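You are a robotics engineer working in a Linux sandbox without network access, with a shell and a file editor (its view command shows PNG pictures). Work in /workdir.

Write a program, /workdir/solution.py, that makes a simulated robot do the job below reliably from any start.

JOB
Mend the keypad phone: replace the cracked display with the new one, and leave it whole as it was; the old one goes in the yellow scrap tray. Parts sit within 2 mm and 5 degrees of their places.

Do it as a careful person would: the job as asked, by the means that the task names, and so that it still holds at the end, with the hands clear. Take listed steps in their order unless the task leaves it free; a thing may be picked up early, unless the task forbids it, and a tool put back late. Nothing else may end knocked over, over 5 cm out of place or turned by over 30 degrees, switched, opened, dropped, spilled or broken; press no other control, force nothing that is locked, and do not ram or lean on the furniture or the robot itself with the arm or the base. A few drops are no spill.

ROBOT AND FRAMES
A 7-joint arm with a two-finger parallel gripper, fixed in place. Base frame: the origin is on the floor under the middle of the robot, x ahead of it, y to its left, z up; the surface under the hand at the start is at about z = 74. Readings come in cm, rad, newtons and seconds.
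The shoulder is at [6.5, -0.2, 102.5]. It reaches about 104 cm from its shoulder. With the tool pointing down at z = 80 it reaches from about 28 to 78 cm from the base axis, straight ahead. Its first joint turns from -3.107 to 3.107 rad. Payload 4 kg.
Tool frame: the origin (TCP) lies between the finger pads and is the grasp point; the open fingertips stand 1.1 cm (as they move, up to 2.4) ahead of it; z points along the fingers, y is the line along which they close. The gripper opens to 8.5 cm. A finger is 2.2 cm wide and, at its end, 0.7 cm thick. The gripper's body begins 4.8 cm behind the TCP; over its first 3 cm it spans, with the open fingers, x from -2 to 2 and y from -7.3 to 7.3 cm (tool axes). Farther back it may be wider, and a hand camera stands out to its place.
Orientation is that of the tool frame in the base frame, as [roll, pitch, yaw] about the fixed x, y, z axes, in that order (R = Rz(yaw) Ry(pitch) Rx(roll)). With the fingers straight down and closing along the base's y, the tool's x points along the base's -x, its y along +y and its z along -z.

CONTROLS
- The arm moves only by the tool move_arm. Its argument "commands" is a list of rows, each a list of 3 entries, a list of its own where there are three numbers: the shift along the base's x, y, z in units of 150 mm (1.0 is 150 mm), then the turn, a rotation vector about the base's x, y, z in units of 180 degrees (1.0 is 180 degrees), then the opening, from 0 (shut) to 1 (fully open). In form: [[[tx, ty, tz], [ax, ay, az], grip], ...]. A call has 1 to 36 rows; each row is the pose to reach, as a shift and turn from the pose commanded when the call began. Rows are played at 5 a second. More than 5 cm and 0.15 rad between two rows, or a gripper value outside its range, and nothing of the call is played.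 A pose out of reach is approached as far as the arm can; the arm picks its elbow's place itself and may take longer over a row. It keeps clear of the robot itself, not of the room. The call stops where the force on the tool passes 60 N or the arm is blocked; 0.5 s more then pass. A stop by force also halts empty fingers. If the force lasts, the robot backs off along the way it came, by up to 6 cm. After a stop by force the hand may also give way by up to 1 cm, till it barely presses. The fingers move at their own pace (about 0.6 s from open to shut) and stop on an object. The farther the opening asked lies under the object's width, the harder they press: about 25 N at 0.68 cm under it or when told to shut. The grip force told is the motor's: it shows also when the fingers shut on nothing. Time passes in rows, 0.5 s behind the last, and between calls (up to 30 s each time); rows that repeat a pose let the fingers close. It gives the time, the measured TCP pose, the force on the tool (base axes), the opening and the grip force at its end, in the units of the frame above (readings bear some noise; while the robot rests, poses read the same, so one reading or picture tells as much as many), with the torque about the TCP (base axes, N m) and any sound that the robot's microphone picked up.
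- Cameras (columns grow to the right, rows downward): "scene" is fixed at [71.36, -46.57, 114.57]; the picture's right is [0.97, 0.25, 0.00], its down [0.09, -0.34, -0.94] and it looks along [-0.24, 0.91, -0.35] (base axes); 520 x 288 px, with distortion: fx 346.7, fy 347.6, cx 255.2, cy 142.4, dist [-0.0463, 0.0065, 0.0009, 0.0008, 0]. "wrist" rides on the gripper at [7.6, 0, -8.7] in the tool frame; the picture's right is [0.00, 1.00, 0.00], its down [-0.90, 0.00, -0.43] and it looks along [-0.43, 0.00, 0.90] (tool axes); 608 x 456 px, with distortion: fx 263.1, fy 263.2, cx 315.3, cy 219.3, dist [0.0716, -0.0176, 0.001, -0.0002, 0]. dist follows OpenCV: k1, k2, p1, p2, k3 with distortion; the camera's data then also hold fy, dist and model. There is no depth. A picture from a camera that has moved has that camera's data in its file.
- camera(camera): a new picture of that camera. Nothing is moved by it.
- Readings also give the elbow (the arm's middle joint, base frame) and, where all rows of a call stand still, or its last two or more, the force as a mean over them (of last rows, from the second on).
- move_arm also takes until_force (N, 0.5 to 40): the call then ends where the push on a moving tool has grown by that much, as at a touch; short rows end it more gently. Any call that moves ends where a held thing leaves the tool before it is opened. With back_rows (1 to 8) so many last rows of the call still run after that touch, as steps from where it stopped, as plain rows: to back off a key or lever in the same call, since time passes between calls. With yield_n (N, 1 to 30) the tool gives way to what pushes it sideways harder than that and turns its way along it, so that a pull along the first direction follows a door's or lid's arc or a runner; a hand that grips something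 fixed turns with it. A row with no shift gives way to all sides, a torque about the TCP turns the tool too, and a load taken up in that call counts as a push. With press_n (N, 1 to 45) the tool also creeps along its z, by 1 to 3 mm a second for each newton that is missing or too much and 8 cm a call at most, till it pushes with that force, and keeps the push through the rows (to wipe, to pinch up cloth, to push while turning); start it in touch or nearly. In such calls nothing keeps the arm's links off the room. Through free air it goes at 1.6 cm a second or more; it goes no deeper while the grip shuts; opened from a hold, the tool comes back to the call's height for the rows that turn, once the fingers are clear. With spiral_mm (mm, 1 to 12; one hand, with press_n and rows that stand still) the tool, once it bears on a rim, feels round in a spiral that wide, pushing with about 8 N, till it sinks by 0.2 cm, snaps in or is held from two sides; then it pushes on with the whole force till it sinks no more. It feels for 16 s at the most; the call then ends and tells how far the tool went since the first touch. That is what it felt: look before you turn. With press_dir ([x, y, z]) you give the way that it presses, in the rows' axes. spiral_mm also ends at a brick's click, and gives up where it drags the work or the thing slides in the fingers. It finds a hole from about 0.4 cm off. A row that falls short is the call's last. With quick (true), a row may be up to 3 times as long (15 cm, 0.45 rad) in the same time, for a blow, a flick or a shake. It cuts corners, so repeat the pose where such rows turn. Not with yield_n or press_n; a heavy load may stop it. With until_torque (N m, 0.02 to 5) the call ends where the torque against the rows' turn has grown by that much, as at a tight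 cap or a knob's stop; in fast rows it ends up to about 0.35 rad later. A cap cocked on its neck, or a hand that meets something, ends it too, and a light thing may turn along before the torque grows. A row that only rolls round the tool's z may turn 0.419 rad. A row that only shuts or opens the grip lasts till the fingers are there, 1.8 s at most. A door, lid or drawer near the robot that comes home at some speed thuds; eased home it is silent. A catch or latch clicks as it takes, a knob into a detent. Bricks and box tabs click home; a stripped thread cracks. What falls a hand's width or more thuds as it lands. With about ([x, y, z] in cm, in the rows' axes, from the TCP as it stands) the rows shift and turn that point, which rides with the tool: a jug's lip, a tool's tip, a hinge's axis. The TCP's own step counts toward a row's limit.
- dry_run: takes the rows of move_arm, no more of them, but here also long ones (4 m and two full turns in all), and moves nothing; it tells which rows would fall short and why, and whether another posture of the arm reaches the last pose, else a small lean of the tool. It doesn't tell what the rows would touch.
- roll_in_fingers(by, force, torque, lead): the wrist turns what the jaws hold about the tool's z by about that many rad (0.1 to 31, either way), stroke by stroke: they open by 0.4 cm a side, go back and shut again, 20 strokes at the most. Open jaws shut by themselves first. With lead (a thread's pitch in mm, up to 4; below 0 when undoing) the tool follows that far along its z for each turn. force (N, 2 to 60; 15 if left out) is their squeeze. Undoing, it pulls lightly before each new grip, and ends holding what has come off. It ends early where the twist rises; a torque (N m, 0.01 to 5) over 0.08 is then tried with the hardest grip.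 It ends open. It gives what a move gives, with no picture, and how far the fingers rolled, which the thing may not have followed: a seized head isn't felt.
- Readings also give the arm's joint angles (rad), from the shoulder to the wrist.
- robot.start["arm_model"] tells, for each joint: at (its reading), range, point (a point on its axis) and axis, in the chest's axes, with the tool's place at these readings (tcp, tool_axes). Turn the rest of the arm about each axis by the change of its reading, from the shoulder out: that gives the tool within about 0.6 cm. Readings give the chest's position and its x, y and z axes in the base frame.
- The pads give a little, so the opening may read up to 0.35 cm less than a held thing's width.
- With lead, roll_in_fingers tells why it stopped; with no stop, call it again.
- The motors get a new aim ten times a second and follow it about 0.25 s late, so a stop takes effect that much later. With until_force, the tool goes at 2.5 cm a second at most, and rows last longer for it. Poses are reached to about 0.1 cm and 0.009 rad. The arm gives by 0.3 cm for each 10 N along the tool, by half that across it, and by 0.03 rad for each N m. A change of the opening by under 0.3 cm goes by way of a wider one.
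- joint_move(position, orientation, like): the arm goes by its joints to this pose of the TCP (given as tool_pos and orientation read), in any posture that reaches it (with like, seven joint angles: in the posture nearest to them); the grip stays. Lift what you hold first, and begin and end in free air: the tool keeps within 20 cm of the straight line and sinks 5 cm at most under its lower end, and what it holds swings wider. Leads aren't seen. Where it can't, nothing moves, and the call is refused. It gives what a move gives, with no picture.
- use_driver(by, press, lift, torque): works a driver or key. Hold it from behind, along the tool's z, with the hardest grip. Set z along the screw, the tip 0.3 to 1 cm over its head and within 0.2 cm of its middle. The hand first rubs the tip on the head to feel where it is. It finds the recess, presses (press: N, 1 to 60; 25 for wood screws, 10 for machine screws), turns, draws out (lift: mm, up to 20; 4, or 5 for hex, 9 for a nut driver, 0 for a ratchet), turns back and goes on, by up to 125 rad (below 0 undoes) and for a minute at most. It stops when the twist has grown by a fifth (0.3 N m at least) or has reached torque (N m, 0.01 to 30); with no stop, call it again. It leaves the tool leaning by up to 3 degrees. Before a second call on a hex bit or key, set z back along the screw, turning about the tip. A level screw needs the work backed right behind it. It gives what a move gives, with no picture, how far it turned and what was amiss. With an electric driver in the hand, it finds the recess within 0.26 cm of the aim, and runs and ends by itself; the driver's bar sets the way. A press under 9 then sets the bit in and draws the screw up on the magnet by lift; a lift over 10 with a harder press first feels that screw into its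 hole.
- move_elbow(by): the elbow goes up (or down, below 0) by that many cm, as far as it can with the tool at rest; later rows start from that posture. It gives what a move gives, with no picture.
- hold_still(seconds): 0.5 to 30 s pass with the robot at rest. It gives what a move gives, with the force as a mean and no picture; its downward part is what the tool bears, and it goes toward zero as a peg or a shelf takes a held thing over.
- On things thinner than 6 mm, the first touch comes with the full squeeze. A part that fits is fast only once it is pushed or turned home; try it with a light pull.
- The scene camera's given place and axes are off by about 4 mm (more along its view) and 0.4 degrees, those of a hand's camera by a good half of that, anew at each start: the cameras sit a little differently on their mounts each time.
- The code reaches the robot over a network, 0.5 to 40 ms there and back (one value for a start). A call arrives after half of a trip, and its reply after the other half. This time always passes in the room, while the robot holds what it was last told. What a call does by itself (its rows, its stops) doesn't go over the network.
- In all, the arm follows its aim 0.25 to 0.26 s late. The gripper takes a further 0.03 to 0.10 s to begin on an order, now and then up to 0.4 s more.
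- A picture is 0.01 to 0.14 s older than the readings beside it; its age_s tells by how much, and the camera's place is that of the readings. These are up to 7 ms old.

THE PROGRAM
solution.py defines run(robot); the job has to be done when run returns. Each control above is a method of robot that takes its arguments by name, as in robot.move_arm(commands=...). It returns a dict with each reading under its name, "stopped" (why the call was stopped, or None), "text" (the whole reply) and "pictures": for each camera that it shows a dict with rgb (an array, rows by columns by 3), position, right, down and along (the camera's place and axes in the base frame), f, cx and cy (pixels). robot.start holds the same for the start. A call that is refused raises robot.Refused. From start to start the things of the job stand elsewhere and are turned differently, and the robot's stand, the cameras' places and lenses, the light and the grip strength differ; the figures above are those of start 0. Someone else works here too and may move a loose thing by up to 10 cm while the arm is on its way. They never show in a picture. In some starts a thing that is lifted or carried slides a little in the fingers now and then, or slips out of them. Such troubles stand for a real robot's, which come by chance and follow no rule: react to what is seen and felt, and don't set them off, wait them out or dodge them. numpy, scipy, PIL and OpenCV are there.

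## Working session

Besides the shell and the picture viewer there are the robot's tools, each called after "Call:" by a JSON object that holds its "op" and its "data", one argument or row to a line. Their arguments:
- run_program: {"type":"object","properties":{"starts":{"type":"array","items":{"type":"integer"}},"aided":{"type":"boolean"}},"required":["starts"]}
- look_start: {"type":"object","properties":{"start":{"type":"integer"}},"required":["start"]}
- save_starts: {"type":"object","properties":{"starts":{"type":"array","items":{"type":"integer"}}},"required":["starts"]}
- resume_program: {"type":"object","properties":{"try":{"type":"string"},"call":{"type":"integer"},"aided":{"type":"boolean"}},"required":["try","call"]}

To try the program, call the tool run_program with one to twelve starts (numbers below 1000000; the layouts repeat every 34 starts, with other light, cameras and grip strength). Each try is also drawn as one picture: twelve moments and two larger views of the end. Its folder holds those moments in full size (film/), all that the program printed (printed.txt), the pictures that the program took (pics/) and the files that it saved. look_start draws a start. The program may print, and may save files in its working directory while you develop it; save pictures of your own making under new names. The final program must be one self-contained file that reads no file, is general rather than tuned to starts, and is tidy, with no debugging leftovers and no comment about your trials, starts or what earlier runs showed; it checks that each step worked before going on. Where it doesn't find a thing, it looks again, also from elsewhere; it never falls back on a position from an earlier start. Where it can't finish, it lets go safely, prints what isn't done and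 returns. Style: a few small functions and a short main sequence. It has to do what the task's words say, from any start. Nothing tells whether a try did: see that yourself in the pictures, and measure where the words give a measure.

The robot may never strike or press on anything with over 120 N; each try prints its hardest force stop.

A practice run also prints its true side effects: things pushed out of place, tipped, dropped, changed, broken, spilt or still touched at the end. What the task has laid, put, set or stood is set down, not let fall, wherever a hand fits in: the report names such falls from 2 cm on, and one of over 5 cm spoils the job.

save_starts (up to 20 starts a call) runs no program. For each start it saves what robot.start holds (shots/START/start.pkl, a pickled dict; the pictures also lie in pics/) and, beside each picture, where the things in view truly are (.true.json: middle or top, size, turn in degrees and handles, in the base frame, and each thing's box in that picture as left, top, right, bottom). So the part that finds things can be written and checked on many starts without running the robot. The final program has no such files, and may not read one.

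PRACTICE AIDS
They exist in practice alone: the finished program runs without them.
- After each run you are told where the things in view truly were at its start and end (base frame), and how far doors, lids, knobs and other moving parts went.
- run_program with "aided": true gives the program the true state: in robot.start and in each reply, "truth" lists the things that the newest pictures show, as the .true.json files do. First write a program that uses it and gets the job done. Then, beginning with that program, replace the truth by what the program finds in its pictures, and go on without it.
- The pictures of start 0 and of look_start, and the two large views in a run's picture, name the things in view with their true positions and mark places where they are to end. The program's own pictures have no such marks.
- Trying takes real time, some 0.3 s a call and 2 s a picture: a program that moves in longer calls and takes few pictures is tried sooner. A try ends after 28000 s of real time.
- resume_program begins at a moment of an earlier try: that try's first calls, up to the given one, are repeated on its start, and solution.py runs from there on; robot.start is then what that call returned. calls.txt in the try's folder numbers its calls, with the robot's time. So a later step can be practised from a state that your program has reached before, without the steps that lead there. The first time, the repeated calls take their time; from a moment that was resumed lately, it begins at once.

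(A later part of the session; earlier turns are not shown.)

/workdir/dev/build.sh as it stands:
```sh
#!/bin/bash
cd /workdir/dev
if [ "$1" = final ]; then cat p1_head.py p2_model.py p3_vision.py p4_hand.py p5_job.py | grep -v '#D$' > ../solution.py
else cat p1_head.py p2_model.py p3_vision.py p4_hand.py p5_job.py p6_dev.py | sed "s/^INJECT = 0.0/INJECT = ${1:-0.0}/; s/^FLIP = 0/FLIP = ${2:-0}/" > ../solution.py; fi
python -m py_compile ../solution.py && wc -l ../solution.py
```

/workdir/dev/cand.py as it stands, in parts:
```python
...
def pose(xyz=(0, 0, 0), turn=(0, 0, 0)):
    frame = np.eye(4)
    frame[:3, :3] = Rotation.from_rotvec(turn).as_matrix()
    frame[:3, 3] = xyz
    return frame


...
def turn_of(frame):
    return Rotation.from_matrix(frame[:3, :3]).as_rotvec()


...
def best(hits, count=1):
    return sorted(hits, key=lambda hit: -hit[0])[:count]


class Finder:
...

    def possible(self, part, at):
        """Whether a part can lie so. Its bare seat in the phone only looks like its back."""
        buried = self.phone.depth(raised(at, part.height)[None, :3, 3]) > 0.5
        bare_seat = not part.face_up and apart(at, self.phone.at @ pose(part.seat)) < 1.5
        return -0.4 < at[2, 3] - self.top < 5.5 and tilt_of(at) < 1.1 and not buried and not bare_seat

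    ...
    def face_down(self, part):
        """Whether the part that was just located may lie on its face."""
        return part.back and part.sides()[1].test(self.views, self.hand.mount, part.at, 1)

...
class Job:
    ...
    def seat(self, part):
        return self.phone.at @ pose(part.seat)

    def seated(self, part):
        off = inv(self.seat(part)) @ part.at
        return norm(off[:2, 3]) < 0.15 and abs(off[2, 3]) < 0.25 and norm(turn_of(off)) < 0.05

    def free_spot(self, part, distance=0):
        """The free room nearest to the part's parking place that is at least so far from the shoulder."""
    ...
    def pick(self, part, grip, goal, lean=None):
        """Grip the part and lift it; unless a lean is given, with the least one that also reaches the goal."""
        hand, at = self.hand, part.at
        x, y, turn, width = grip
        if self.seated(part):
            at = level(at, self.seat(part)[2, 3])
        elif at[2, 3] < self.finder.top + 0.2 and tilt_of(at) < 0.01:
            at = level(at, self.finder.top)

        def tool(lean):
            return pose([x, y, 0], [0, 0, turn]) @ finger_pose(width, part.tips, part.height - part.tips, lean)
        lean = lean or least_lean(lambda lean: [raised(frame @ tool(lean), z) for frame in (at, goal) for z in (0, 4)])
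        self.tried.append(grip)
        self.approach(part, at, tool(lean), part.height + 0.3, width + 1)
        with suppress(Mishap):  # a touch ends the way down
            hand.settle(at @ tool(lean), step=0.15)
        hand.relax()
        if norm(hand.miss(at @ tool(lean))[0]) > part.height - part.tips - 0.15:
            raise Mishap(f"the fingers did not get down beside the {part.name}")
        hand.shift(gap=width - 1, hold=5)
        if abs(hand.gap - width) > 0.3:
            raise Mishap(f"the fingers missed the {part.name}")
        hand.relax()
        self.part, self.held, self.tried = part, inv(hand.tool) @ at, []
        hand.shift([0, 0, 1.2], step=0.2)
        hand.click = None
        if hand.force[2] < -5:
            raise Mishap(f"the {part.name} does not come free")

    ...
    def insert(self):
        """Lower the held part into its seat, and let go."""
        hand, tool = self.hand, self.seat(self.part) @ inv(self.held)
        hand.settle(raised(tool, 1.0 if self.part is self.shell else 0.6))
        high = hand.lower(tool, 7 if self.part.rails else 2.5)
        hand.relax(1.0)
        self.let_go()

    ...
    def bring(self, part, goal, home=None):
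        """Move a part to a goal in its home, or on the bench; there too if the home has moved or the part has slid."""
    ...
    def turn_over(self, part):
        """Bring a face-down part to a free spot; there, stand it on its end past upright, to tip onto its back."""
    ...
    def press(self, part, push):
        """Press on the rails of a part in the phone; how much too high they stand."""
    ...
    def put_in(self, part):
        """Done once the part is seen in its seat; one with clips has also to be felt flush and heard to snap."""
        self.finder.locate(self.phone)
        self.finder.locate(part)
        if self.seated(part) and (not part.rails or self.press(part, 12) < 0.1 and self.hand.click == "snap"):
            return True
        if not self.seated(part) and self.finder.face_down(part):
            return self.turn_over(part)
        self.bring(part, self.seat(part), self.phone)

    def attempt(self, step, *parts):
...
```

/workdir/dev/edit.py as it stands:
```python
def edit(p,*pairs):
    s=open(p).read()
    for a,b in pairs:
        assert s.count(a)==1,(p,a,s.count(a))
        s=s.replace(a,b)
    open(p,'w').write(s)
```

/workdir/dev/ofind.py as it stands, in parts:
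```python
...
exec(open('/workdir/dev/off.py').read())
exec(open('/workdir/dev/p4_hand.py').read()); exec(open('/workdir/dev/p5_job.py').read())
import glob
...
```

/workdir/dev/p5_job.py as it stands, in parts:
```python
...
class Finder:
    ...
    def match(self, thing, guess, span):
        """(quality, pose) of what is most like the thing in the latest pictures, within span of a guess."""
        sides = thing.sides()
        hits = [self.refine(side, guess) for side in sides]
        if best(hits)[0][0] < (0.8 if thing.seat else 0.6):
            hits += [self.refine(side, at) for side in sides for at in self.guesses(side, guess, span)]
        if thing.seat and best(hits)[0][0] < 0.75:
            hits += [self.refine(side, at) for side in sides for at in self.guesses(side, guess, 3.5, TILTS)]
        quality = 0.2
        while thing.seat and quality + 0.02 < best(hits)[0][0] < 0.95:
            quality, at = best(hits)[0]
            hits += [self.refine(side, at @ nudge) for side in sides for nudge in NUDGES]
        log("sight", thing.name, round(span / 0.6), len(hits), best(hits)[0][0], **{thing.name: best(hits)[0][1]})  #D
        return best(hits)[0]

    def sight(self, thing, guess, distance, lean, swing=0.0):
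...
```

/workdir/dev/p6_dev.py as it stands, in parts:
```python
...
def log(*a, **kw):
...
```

View /workdir/dev/z1.png

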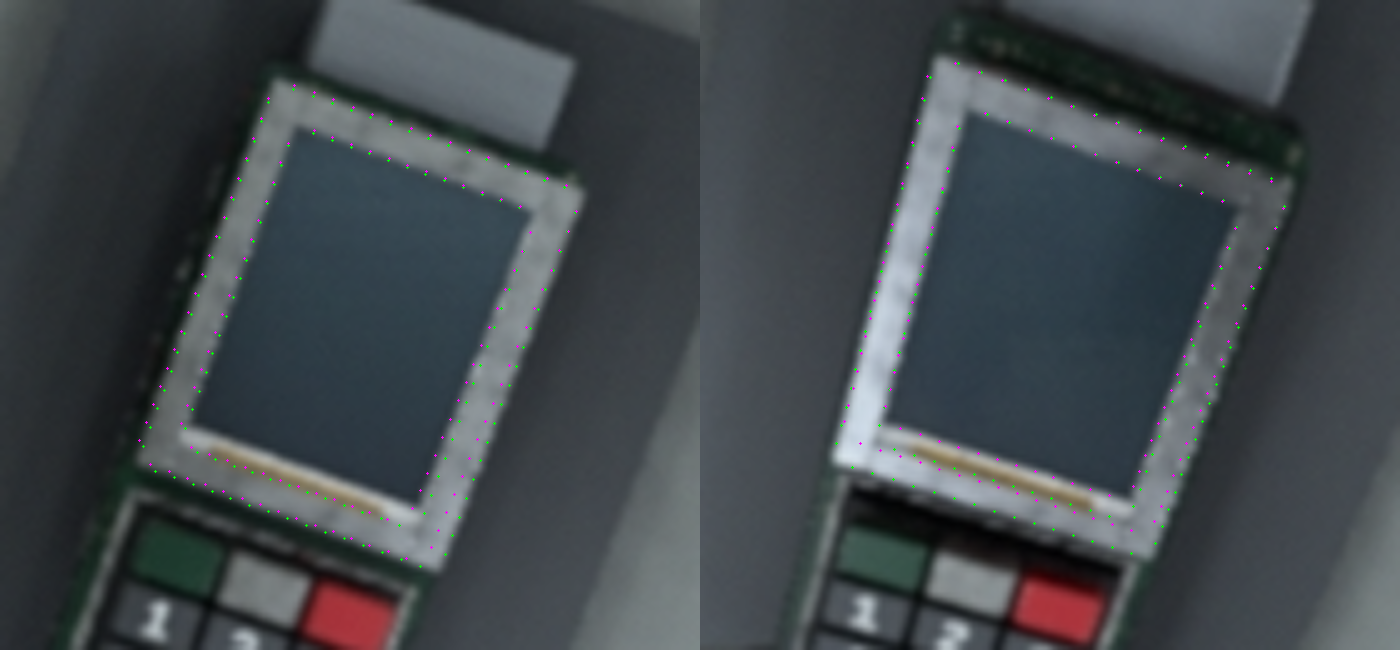

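```bash
cd /workdir; python - <<'E'
import sys; sys.path.insert(0,'dev')
from edit import edit
edit('dev/p5_job.py',
 ('''    def possible(self, part, at):''','''    def seated(self, part, at):
        off = inv(self.phone.at @ pose(part.seat)) @ at
        return norm(off[:2, 3]) < 0.15 and abs(off[2, 3]) < 0.25 and norm(turn_of(off)) < 0.05

    def possible(self, part, at):'''),
 ('''        log("sight", thing.name, round(span / 0.6), len(hits), best(hits)[0][0], **{thing.name: best(hits)[0][1]})  #D
        return best(hits)[0]
''','''        if thing.rails:  # in doubt, a part with clips counts as seated: a press will tell
            hits = [max(hits, key=lambda hit: hit[0] + 0.1 * self.seated(thing, hit[1]))]
        log("sight", thing.name, round(span / 0.6), len(hits), best(hits)[0][0], **{thing.name: best(hits)[0][1]})  #D
        return best(hits)[0]
'''),
 ('''        off = inv(self.seat(part)) @ part.at
        return norm(off[:2, 3]) < 0.15 and abs(off[2, 3]) < 0.25 and norm(turn_of(off)) < 0.05
''','''        return self.finder.seated(part, part.at)
'''),
 ('''        if self.seated(part) and (not part.rails or self.press(part, 12) < 0.1 and self.hand.click == "snap"):
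            return True
        if not self.seated(part) and self.finder.face_down(part):
            return self.turn_over(part)
        self.bring(part, self.seat(part), self.phone)
''','''        if self.seated(part):
            if not part.rails or self.press(part, 12) < 0.1 and self.hand.click == "snap":
                return True
            self.bring(part, self.free_spot(part))
        elif self.finder.face_down(part):
            self.turn_over(part)
        else:
            self.bring(part, self.seat(part), self.phone)
'''))
E
cd dev; cat p1_head.py p2_model.py p3_vision.py p4_hand.py p5_job.py | grep -v '#D$' > cand.py; time OMP_NUM_THREADS=1 python m42.py /tmp/s1.pkl retainer '01[3-9]*' '02[0-9]*' '030*';  time OMP_NUM_THREADS=1 python m42.py /tmp/s2.pkl shell '01[5-9]*' '02[0-9]*' '030*'
```

```text
143
q1 [0.   0.76 0.87 0.93 1.  ] seated first 139 final 139
015_start16 286 retai q0 0.64 | q1 0.66 1 [ 0.   -0.02 -0.01] 0.0 | q 0.66 1 [ 0.   -0.02 -0.01] 0.0 true 0 0.04
016_start26 101 retai q0 0.92 | q1 0.00 0 [0.03 0.02 0.44] 0.0 | q 0.92 0 [ 0.54 -0.02  0.27] 8.5 true 9 -0.07
016_start26 457 retai q0 0.74 | q1 0.00 0 [-0.06 -0.02 -0.  ] 4.8 | q 0.75 0 [ 0.02 -0.4   0.59] 3.7 true 180 0.63
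016_start26 494 retai q0 0.82 | q1 0.86 0 [-0.11 -0.03 -0.04] 4.8 | q 0.88 0 [-0.11 -0.04 -0.06] 4.7 true 180 0.63
017_start36 269 retai q0 0.95 | q1 0.00 0 [-0.02  0.    0.03] 5.5 | q 0.96 0 [0.08 0.33 0.33] 6.4 true 6 0.04
030_start97 553 retai q0 0.75 | q1 0.71 1 [-0.01 -0.01  0.1 ] 0.0 | q 0.71 1 [-0.01 -0.    0.08] 0.0 true 0 0.04
133
q1 [0.9  0.92 0.93 0.94 0.99] seated first 133 final 133
real	3m27.152s
user	6m7.307s
sys	0m0.334s

real	0m57.195s
user	1m49.942s
sys	0m0.367s
```

```bash
cd /workdir; bash dev/build.sh final; awk 'length>120{print FILENAME": "FNR}' solution.py; grep -nE "log\(|log_|inject|flip_first|DEV|#D" solution.py; python -m pyflakes solution.py 2>&1 | head; cp solution.py dev/bak/final_b.py; mkdir -p dev/bak/b; cp dev/p[1-6]_*.py dev/bak/b/
```

```text
889 ../solution.py
python3.13: No module named pyflakes
```

Call:
{"op": "run_program", "data": {
  "starts": [130,131,132,133,134,135,136,137,138,139,140,141]
}}

```text
start 130: the program ran to its end; ended at 433 s after 351 calls; force stops 0; side effects: none; picture: runs/031_start130/film.png
truly, at the start (base frame, cm): new display middle [34.9, 54.8, 75.5], turned -41.0 degrees; phone keypad middle [45.4, 44.0, 78.1], turned -45.0 degrees; red front shell middle [47.4, 46.0, 77.9], turned -45.0 degrees; cracked display middle [49.1, 47.7, 78.0], turned -45.0 degrees; scrap top [74.9, 18.4, 74.4], turned -45.0 degrees; clamped keypad phone middle [47.3, 45.9, 76.0], turned -45.0 degrees; yellow scrap tray middle [74.9, 18.4, 75.2], turned -45.0 degrees; repair leaflet middle [74.4, 51.7, 87.3], turned -39.0 degrees
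truly, at the end (base frame, cm): new display middle [49.1, 47.6, 78.0], turned -45.0 degrees; phone keypad middle [45.4, 44.0, 78.1], turned -45.0 degrees; red front shell middle [47.4, 46.0, 77.9], turned -45.0 degrees; cracked display middle [75.1, 18.2, 74.6], turned -45.0 degrees; scrap top [75.0, 18.3, 74.4], turned -45.0 degrees; clamped keypad phone middle [47.3, 45.9, 76.0], turned -45.0 degrees; display rest middle [34.9, 54.8, 74.6], turned -41.0 degrees; repair leaflet middle [74.4, 51.7, 87.3], turned -39.0 degrees; purple test plug middle [22.5, 59.9, 74.5], turned 45.0 degrees; blue test plug middle [19.6, 57.9, 74.6], turned 45.0 degrees; yellow test plug middle [17.5, 55.1, 74.6], turned 45.0 degrees; test speaker middle [24.0, 72.8, 78.5], turned -45.0 degrees; stock carton of wick middle [59.3, 82.8, 78.2], turned -47.0 degrees; yellow scrap tray middle [75.0, 18.3, 75.2], turned -45.0 degrees; stock carton of fuses middle [54.6, 87.5, 77.3], turned -41.0 degrees
The phone is mended.

start 131: the program ran to its end; ended at 435 s after 341 calls; force stops 0; side effects: none; picture: runs/031_start131/film.png
truly, at the start (base frame, cm): new display middle [18.1, 57.4, 75.5], turned -23.0 degrees; phone keypad middle [27.7, 47.5, 78.1], turned -45.0 degrees; display retainer middle [31.4, 51.2, 77.9], turned -45.0 degrees; red front shell middle [29.7, 49.5, 77.9], turned -45.0 degrees; cracked display middle [31.4, 51.2, 78.0], turned -45.0 degrees; scrap top [57.3, 21.9, 74.4], turned -45.0 degrees; clamped keypad phone middle [29.6, 49.4, 76.0], turned -45.0 degrees; repair leaflet middle [53.7, 60.1, 87.3], turned -41.0 degrees; display rest middle [18.1, 57.4, 74.6], turned -23.0 degrees; yellow scrap tray middle [57.3, 21.9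, 75.2], turned -45.0 degrees; purple test plug middle [4.9, 63.4, 74.5], turned 45.0 degrees
truly, at the end (base frame, cm): new display middle [31.4, 51.2, 78.0], turned -45.0 degrees; phone keypad middle [27.7, 47.5, 78.1], turned -45.0 degrees; display retainer middle [31.4, 51.2, 77.9], turned -45.0 degrees; red front shell middle [29.7, 49.5, 77.9], turned -45.0 degrees; cracked display middle [57.1, 21.9, 74.6], turned -45.0 degrees; scrap top [57.3, 21.9, 74.4], turned -45.0 degrees; clamped keypad phone middle [29.6, 49.4, 76.0], turned -45.0 degrees; display rest middle [18.1, 57.4, 74.6], turned -23.0 degrees; repair leaflet middle [53.7, 60.1, 87.3], turned -41.0 degrees; purple test plug middle [4.9, 63.4, 74.5], turned 45.0 degrees; blue test plug middle [1.9, 61.4, 74.6], turned 45.0 degrees; yellow test plug middle [-0.2, 58.6, 74.6], turned 45.0 degrees; test speaker middle [6.3, 76.4, 78.5], turned -45.0 degrees; yellow scrap tray middle [57.3, 21.9, 75.2], turned -45.0 degrees
The phone is mended.

start 132: the program ran to its end; ended at 448 s after 369 calls; force stops 0; side effects: none; picture: runs/031_start132/film.png
truly, at the start (base frame, cm): new display middle [25.8, 55.8, 75.5], turned -36.0 degrees; phone keypad middle [34.8, 47.5, 78.1], turned -45.0 degrees; red front shell middle [36.8, 49.5, 77.9], turned -45.0 degrees; cracked display middle [38.5, 51.2, 78.0], turned -45.0 degrees; scrap top [64.3, 21.9, 74.4], turned -45.0 degrees; yellow scrap tray middle [64.3, 21.9, 75.2], turned -45.0 degrees
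truly, at the end (base frame, cm): new display middle [38.4, 51.2, 78.0], turned -45.0 degrees; phone keypad middle [34.8, 47.5, 78.1], turned -45.0 degrees; red front shell middle [36.8, 49.5, 77.9], turned -45.0 degrees; cracked display middle [64.2, 21.7, 74.6], turned -45.0 degrees; scrap top [64.3, 21.9, 74.4], turned -45.0 degrees; clamped keypad phone middle [36.7, 49.4, 76.0], turned -45.0 degrees; display rest middle [25.8, 55.8, 74.6], turned -36.0 degrees; repair leaflet middle [58.6, 59.3, 87.3], turned -46.0 degrees; purple test plug middle [11.9, 63.4, 74.5], turned 45.0 degrees; blue test plug middle [9.0, 61.4, 74.6], turned 45.0 degrees; yellow test plug middle [6.8, 58.6, 74.6], turned 45.0 degrees; test speaker middle [13.4, 76.4, 78.5], turned -45.0 degrees; yellow scrap tray middle [64.3, 21.9, 75.2], turned -45.0 degrees
The phone is mended.

start 133: the program ran to its end; ended at 440 s after 364 calls; force stops 0; side effects: none; picture: runs/031_start133/film.png
truly, at the start (base frame, cm): new display middle [39.4, 76.1, 75.5], turned -56.0 degrees; phone keypad middle [41.9, 54.6, 78.1], turned -45.0 degrees; red front shell middle [43.8, 56.6, 77.9], turned -45.0 degrees; cracked display middle [45.5, 58.3, 78.0], turned -45.0 degrees; scrap top [71.4, 29.0, 74.4], turned -45.0 degrees; clamped keypad phone middle [43.8, 56.5, 76.0], turned -45.0 degrees; yellow test plug middle [13.9, 65.7, 74.6], turned 45.0 degrees; blue test plug middle [16.0, 68.5, 74.6], turned 45.0 degrees; purple test plug middle [19.0, 70.5, 74.5], turned 45.0 degrees; display rest middle [39.4, 76.1, 74.6], turned -56.0 degrees; test speaker middle [20.5, 83.4, 78.5], turned -45.0 degrees
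truly, at the end (base frame, cm): new display middle [45.5, 58.3, 78.0], turned -45.0 degrees; phone keypad middle [41.9, 54.6, 78.1], turned -45.0 degrees; red front shell middle [43.8, 56.6, 77.9], turned -45.0 degrees; cracked display middle [71.4, 29.0, 74.6], turned -45.0 degrees; scrap top [71.4, 29.0, 74.4], turned -45.0 degrees; clamped keypad phone middle [43.8, 56.5, 76.0], turned -45.0 degrees; display rest middle [39.4, 76.1, 74.6], turned -56.0 degrees; repair leaflet middle [68.4, 60.6, 87.3], turned -44.0 degrees; purple test plug middle [19.0, 70.5, 74.5], turned 45.0 degrees; blue test plug middle [16.0, 68.5, 74.6], turned 45.0 degrees; yellow test plug middle [13.9, 65.7, 74.6], turned 45.0 degrees; test speaker middle [20.5, 83.4, 78.5], turned -45.0 degrees; yellow scrap tray middle [71.4, 29.0, 75.2], turned -45.0 degrees
The phone is mended.

start 134: the program ran to its end; ended at 596 s after 492 calls; force stops 0; side effects: none; picture: runs/031_start134/film.png
truly, at the start (base frame, cm): new display middle [26.0, 53.0, 75.5], turned -62.0 degrees; phone keypad middle [41.9, 47.5, 78.1], turned -45.0 degrees; display retainer middle [45.5, 51.2, 77.9], turned -45.0 degrees; red front shell middle [43.8, 49.5, 77.9], turned -45.0 degrees; cracked display middle [45.5, 51.2, 78.0], turned -45.0 degrees; scrap top [71.4, 21.9, 74.4], turned -45.0 degrees; clamped keypad phone middle [43.8, 49.4, 76.0], turned -45.0 degrees; display rest middle [26.0, 53.0, 74.6], turned -62.0 degrees; yellow scrap tray middle [71.4, 21.9, 75.2], turned -45.0 degrees; repair leaflet middle [68.7, 59.0, 87.3], turned -52.0 degrees
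truly, at the end (base frame, cm): new display middle [45.5, 51.2, 78.0], turned -45.0 degrees; phone keypad middle [41.8, 47.5, 78.1], turned -45.0 degrees; display retainer middle [45.5, 51.2, 77.9], turned -45.0 degrees; red front shell middle [43.8, 49.5, 77.9], turned -45.0 degrees; cracked display middle [71.3, 21.9, 74.6], turned -45.0 degrees; scrap top [71.4, 22.0, 74.4], turned -45.0 degrees; clamped keypad phone middle [43.8, 49.4, 76.0], turned -45.0 degrees; display rest middle [26.0, 53.0, 74.6], turned -62.0 degrees; repair leaflet middle [68.7, 59.0, 87.3], turned -52.0 degrees; purple test plug middle [19.0, 63.4, 74.5], turned 45.0 degrees; blue test plug middle [16.0, 61.5, 74.6], turned 45.0 degrees; yellow test plug middle [13.9, 58.6, 74.6], turned 45.0 degrees; test speaker middle [20.5, 76.4, 78.5], turned -45.0 degrees; yellow scrap tray middle [71.4, 22.0, 75.2], turned -45.0 degrees; stock carton of fuses middle [51.1, 91.0, 77.3], turned -41.0 degrees
Mishap: the retainer has moved
The phone is mended.

start 135: the program ran to its end; ended at 455 s after 370 calls; force stops 0; side effects: none; picture: runs/031_start135/film.png
truly, at the start (base frame, cm): new display middle [36.8, 53.3, 75.5], turned -37.0 degrees; phone keypad middle [38.3, 36.9, 78.1], turned -45.0 degrees; red front shell middle [40.3, 38.9, 77.9], turned -45.0 degrees; cracked display middle [42.0, 40.6, 78.0], turned -45.0 degrees; yellow test plug middle [10.4, 48.0, 74.6], turned 45.0 degrees; blue test plug middle [12.5, 50.8, 74.6], turned 45.0 degrees; purple test plug middle [15.5, 52.8, 74.5], turned 45.0 degrees; test speaker middle [17.0, 65.8, 78.5], turned -45.0 degrees; display rest middle [36.8, 53.3, 74.6], turned -37.0 degrees
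truly, at the end (base frame, cm): new display middle [42.0, 40.6, 78.0], turned -45.0 degrees; phone keypad middle [38.3, 37.0, 78.1], turned -45.0 degrees; red front shell middle [40.3, 38.9, 77.9], turned -45.0 degrees; cracked display middle [67.8, 11.0, 74.6], turned -45.0 degrees; clamped keypad phone middle [40.2, 38.8, 76.0], turned -45.0 degrees; display rest middle [36.8, 53.3, 74.6], turned -37.0 degrees; repair leaflet middle [65.3, 50.7, 87.3], turned -44.0 degrees; purple test plug middle [15.5, 52.8, 74.5], turned 45.0 degrees; blue test plug middle [12.5, 50.8, 74.6], turned 45.0 degrees; yellow test plug middle [10.4, 48.0, 74.6], turned 45.0 degrees; test speaker middle [17.0, 65.8, 78.5], turned -45.0 degrees; stock carton of wick middle [52.2, 75.7, 78.2], turned -47.0 degrees; yellow scrap tray middle [67.9, 11.3, 75.2], turned -45.0 degrees; stock carton of fuses middle [47.6, 80.4, 77.3], turned -41.0 degrees
The phone is mended.

start 136: the program ran to its end; ended at 437 s after 365 calls; force stops 0; side effects: none; picture: runs/031_start136/film.png
truly, at the start (base frame, cm): new display middle [33.3, 52.7, 75.5], turned -62.0 degrees; phone keypad middle [41.9, 40.4, 78.1], turned -45.0 degrees; red front shell middle [43.8, 42.4, 77.9], turned -45.0 degrees; cracked display middle [45.5, 44.1, 78.0], turned -45.0 degrees; scrap top [71.4, 14.8, 74.4], turned -45.0 degrees; yellow scrap tray middle [71.4, 14.8, 75.2], turned -45.0 degrees
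truly, at the end (base frame, cm): new display middle [45.5, 44.2, 78.0], turned -45.0 degrees; phone keypad middle [41.9, 40.4, 78.1], turned -45.0 degrees; red front shell middle [43.8, 42.4, 77.9], turned -45.0 degrees; cracked display middle [71.5, 14.8, 74.6], turned -45.0 degrees; scrap top [71.5, 14.9, 74.4], turned -45.0 degrees; clamped keypad phone middle [43.8, 42.4, 76.0], turned -45.0 degrees; display rest middle [33.3, 52.7, 74.6], turned -62.0 degrees; repair leaflet middle [75.4, 48.3, 87.3], turned -45.0 degrees; purple test plug middle [19.0, 56.4, 74.5], turned 45.0 degrees; blue test plug middle [16.1, 54.4, 74.6], turned 45.0 degrees; yellow test plug middle [13.9, 51.5, 74.6], turned 45.0 degrees; test speaker middle [20.5, 69.3, 78.5], turned -45.0 degrees; stock carton of wick middle [55.8, 79.3, 78.2], turned -47.0 degrees; yellow scrap tray middle [71.5, 14.9, 75.2], turned -45.0 degrees; stock carton of fuses middle [51.1, 83.9, 77.3], turned -41.0 degrees
The phone is mended.

start 137: the program ran to its end; ended at 459 s after 379 calls; force stops 0; side effects: none; picture: runs/031_start137/film.png
truly, at the start (base frame, cm): new display middle [28.5, 66.9, 75.5], turned -34.0 degrees; phone keypad middle [38.3, 58.1, 78.1], turned -45.0 degrees; red front shell middle [40.3, 60.1, 77.9], turned -45.0 degrees; cracked display middle [42.0, 61.8, 78.0], turned -45.0 degrees; scrap top [67.9, 32.5, 74.4], turned -45.0 degrees
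truly, at the end (base frame, cm): new display middle [42.0, 61.8, 78.0], turned -45.0 degrees; phone keypad middle [38.3, 58.1, 78.1], turned -45.0 degrees; display retainer middle [42.0, 61.8, 77.9], turned -45.0 degrees; red front shell middle [40.3, 60.1, 77.9], turned -45.0 degrees; cracked display middle [67.6, 32.1, 74.6], turned -45.0 degrees; scrap top [67.8, 32.5, 74.4], turned -45.0 degrees; clamped keypad phone middle [40.2, 60.0, 76.0], turned -45.0 degrees; display rest middle [28.5, 66.9, 74.6], turned -34.0 degrees; repair leaflet middle [61.8, 67.5, 87.3], turned -47.0 degrees; purple test plug middle [15.5, 74.0, 74.5], turned 45.0 degrees; blue test plug middle [12.5, 72.1, 74.6], turned 45.0 degrees; yellow test plug middle [10.4, 69.2, 74.6], turned 45.0 degrees; test speaker middle [17.0, 87.0, 78.5], turned -45.0 degrees; stock carton of wick middle [52.3, 96.9, 78.2], turned -47.0 degrees; yellow scrap tray middle [67.8, 32.5, 75.2], turned -45.0 degrees; stock carton of fuses middle [47.6, 101.6, 77.3], turned -41.0 degrees
The phone is mended.

start 138: the program ran to its end; ended at 462 s after 385 calls; force stops 0; side effects: none; picture: runs/031_start138/film.png
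truly, at the start (base frame, cm): new display middle [26.4, 61.3, 75.5], turned -75.0 degrees; phone keypad middle [38.3, 51.1, 78.1], turned -45.0 degrees; red front shell middle [40.3, 53.0, 77.9], turned -45.0 degrees; cracked display middle [42.0, 54.7, 78.0], turned -45.0 degrees; scrap top [67.9, 25.5, 74.4], turned -45.0 degrees; clamped keypad phone middle [40.2, 53.0, 76.0], turned -45.0 degrees; display rest middle [26.4, 61.3, 74.6], turned -75.0 degrees; yellow test plug middle [10.4, 62.2, 74.6], turned 45.0 degrees
truly, at the end (base frame, cm): new display middle [42.0, 54.7, 78.0], turned -45.0 degrees; phone keypad middle [38.3, 51.1, 78.1], turned -45.0 degrees; red front shell middle [40.3, 53.0, 77.9], turned -45.0 degrees; cracked display middle [68.5, 24.3, 74.6], turned -54.0 degrees; scrap top [67.9, 25.5, 74.4], turned -45.0 degrees; clamped keypad phone middle [40.2, 53.0, 76.0], turned -45.0 degrees; display rest middle [26.4, 61.3, 74.6], turned -75.0 degrees; repair leaflet middle [68.4, 56.0, 87.3], turned -46.0 degrees; purple test plug middle [15.5, 67.0, 74.5], turned 45.0 degrees; blue test plug middle [12.5, 65.0, 74.6], turned 45.0 degrees; yellow test plug middle [10.4, 62.2, 74.6], turned 45.0 degrees; test speaker middle [17.0, 79.9, 78.5], turned -45.0 degrees; yellow scrap tray middle [67.9, 25.5, 75.2], turned -45.0 degrees
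Mishap: the hand was stopped in row 6: the held thing left the tool
Mishap: the hand was stopped in row 3: the held thing left the tool
The phone is mended.

start 139: the program ran to its end; ended at 402 s after 338 calls; force stops 0; side effects: none; picture: runs/031_start139/film.png
truly, at the start (base frame, cm): new display middle [35.1, 68.9, 75.5], turned -43.0 degrees; phone keypad middle [41.9, 47.5, 78.1], turned -45.0 degrees; red front shell middle [43.8, 49.5, 77.9], turned -45.0 degrees; cracked display middle [45.5, 51.2, 78.0], turned -45.0 degrees; scrap top [71.4, 21.9, 74.4], turned -45.0 degrees; yellow test plug middle [13.9, 58.6, 74.6], turned 45.0 degrees; blue test plug middle [16.0, 61.5, 74.6], turned 45.0 degrees; purple test plug middle [19.0, 63.4, 74.5], turned 45.0 degrees; clamped keypad phone middle [43.8, 49.4, 76.0], turned -45.0 degrees
truly, at the end (base frame, cm): new display middle [45.5, 51.2, 78.0], turned -45.0 degrees; phone keypad middle [41.9, 47.5, 78.1], turned -45.0 degrees; red front shell middle [43.8, 49.5, 77.9], turned -45.0 degrees; cracked display middle [71.5, 21.8, 74.6], turned -45.0 degrees; clamped keypad phone middle [43.8, 49.4, 76.0], turned -45.0 degrees; display rest middle [35.1, 68.9, 74.6], turned -43.0 degrees; repair leaflet middle [72.7, 53.8, 87.3], turned -44.0 degrees; purple test plug middle [19.0, 63.4, 74.5], turned 45.0 degrees; blue test plug middle [16.0, 61.5, 74.6], turned 45.0 degrees; yellow test plug middle [13.9, 58.6, 74.6], turned 45.0 degrees; test speaker middle [20.5, 76.4, 78.5], turned -45.0 degrees; stock carton of wick middle [55.8, 86.3, 78.2], turned -47.0 degrees; yellow scrap tray middle [71.4, 21.9, 75.2], turned -45.0 degrees; stock carton of fuses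 middle [51.1, 91.0, 77.3], turned -41.0 degrees
The phone is mended.

start 140: the program ran to its end; ended at 463 s after 377 calls; force stops 0; side effects: none; picture: runs/031_start140/film.png
truly, at the start (base frame, cm): new display middle [32.3, 73.3, 75.5], turned -62.0 degrees; phone keypad middle [41.9, 54.6, 78.1], turned -45.0 degrees; display retainer middle [45.5, 58.3, 77.9], turned -45.0 degrees; red front shell middle [43.8, 56.6, 77.9], turned -45.0 degrees; cracked display middle [45.5, 58.3, 78.0], turned -45.0 degrees; scrap top [71.4, 29.0, 74.4], turned -45.0 degrees; yellow scrap tray middle [71.4, 29.0, 75.2], turned -45.0 degrees; clamped keypad phone middle [43.8, 56.5, 76.0], turned -45.0 degrees; repair leaflet middle [73.2, 56.0, 87.3], turned -45.0 degrees
truly, at the end (base frame, cm): new display middle [45.5, 58.3, 78.0], turned -45.0 degrees; phone keypad middle [41.8, 54.6, 78.1], turned -45.0 degrees; display retainer middle [45.5, 58.3, 77.9], turned -45.0 degrees; red front shell middle [43.8, 56.6, 77.9], turned -45.0 degrees; cracked display middle [71.5, 28.8, 74.6], turned -45.0 degrees; scrap top [71.4, 29.0, 74.4], turned -45.0 degrees; clamped keypad phone middle [43.8, 56.5, 76.0], turned -45.0 degrees; display rest middle [32.3, 73.3, 74.6], turned -62.0 degrees; repair leaflet middle [73.2, 56.0, 87.3], turned -45.0 degrees; purple test plug middle [19.0, 70.5, 74.5], turned 45.0 degrees; blue test plug middle [16.0, 68.5, 74.6], turned 45.0 degrees; yellow test plug middle [13.9, 65.7, 74.6], turned 45.0 degrees; test speaker middle [20.5, 83.4, 78.5], turned -45.0 degrees; yellow scrap tray middle [71.4, 29.0, 75.2], turned -45.0 degrees; stock carton of fuses middle [51.1, 98.1, 77.3], turned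 -41.0 degrees
The phone is mended.

start 141: the program ran to its end; ended at 413 s after 341 calls; force stops 0; side effects: none; picture: runs/031_start141/film.png
truly, at the start (base frame, cm): new display middle [18.5, 47.0, 75.5], turned -78.0 degrees; phone keypad middle [34.8, 40.5, 78.1], turned -45.0 degrees; red front shell middle [36.8, 42.4, 77.9], turned -45.0 degrees; cracked display middle [38.5, 44.1, 78.0], turned -45.0 degrees; scrap top [64.3, 14.9, 74.4], turned -45.0 degrees; yellow test plug middle [6.8, 51.5, 74.6], turned 45.0 degrees; blue test plug middle [9.0, 54.4, 74.6], turned 45.0 degrees; display rest middle [18.5, 47.0, 74.6], turned -78.0 degrees; purple test plug middle [11.9, 56.4, 74.5], turned 45.0 degrees; test speaker middle [13.4, 69.3, 78.5], turned -45.0 degrees; clamped keypad phone middle [36.7, 42.4, 76.0], turned -45.0 degrees
truly, at the end (base frame, cm): new display middle [38.5, 44.1, 78.0], turned -45.0 degrees; phone keypad middle [34.8, 40.5, 78.1], turned -45.0 degrees; display retainer middle [38.5, 44.1, 77.9], turned -45.0 degrees; red front shell middle [36.8, 42.4, 77.9], turned -45.0 degrees; cracked display middle [64.4, 14.9, 74.6], turned -45.0 degrees; scrap top [64.3, 14.9, 74.4], turned -45.0 degrees; clamped keypad phone middle [36.7, 42.4, 76.0], turned -45.0 degrees; display rest middle [18.5, 47.0, 74.6], turned -78.0 degrees; repair leaflet middle [65.8, 48.3, 87.3], turned -38.0 degrees; purple test plug middle [11.9, 56.4, 74.5], turned 45.0 degrees; blue test plug middle [9.0, 54.4, 74.6], turned 45.0 degrees; yellow test plug middle [6.8, 51.5, 74.6], turned 45.0 degrees; test speaker middle [13.4, 69.3, 78.5], turned -45.0 degrees; yellow scrap tray middle [64.3, 14.9, 75.2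], turned -45.0 degrees; stock carton of fuses middle [44.0, 83.9, 77.3], turned -41.0 degrees
The phone is mended.
```

```bash
cd /workdir; cat dev/ends.py; python dev/ends.py 031; grep -n "left the tool" -B2 -A3 runs/031_start138/calls.txt | cut -c1-200 | head -30
```

```text
import sys,glob,cv2,numpy as np
ims=[]
for d in sorted(glob.glob('runs/%s_start*'%sys.argv[1])):
    fs=sorted(glob.glob(d+'/pics/*wrist.png'))
    pair=[cv2.resize(cv2.imread(fs[k])[110:330,290:430],None,fx=1.4,fy=1.4,interpolation=cv2.INTER_CUBIC) for k in (-9,-3)]
    im=np.hstack(pair); cv2.putText(im,d.split('start')[1],(5,20),0,0.7,(0,255,255),2); ims.append(im)
while len(ims)%4: ims.append(ims[0]*0)
cv2.imwrite('dev/sheet.png',np.vstack([np.hstack(ims[i:i+4]) for i in range(0,len(ims),4)]))
```

View /workdir/dev/sheet.png

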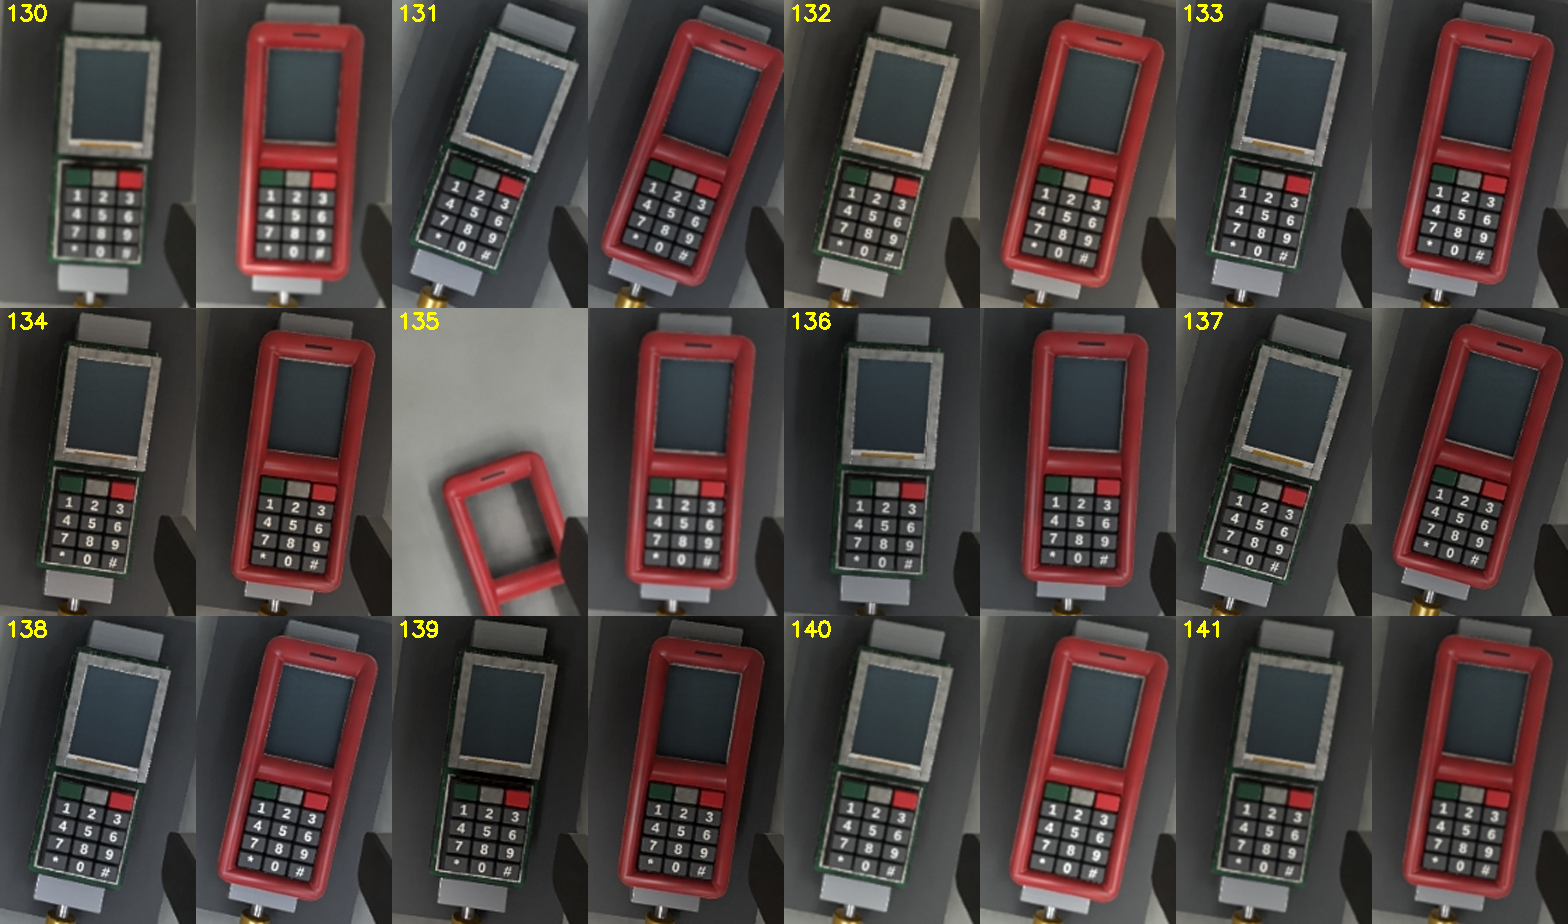

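```bash
cd /workdir; python - <<'E'
import glob,cv2,numpy as np
rows=[]
for s,ks in ((135,range(-16,-6)),(138,None)):
    fs=sorted(glob.glob('runs/031_start%d/pics/*wrist.png'%s))
    print(s,len(fs),[f.split('/')[-1][:3] for f in fs])
    if ks is None: ks=range(23,33)
    ims=[]
    for k in ks:
        im=cv2.resize(cv2.imread(fs[k]),None,fx=0.52,fy=0.52,interpolation=cv2.INTER_AREA); cv2.putText(im,'%d %s'%(s,fs[k].split('/')[-1][:3]),(5,20),0,0.6,(0,255,255),2); ims.append(im)
    rows+=[np.hstack(ims[:5]),np.hstack(ims[5:])]
cv2.imwrite('dev/z1.png',np.vstack(rows))
E
head -5 runs/031_start138/calls.txt | cut -c1-200; grep -n "stop" runs/031_start138/calls.txt | cut -c1-220 | head
```

```text
135 59 ['000', '008', '012', '015', '019', '022', '026', '029', '034', '051', '054', '058', '061', '065', '068', '079', '102', '105', '109', '112', '118', '135', '138', '141', '145', '148', '151', '155', '158', '163', '171', '179', '182', '186', '189', '192', '195', '204', '216', '238', '241', '244', '248', '254', '263', '286', '290', '301', '322', '325', '329', '333', '336', '339', '347', '356', '383', '386', '394']
138 61 ['000', '008', '012', '015', '019', '022', '026', '029', '035', '051', '054', '058', '061', '065', '068', '075', '096', '099', '104', '107', '115', '133', '137', '140', '143', '147', '150', '157', '167', '170', '173', '177', '180', '184', '191', '208', '211', '215', '218', '221', '224', '232', '242', '262', '266', '269', '272', '278', '286', '312', '315', '319', '341', '344', '347', '351', '359', '368', '399', '402', '408']
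1 0.0 s camera
2 0.1 s camera
3 1.0 s move_arm
4 7.9 s joint_move
5 9.6 s move_arm
```

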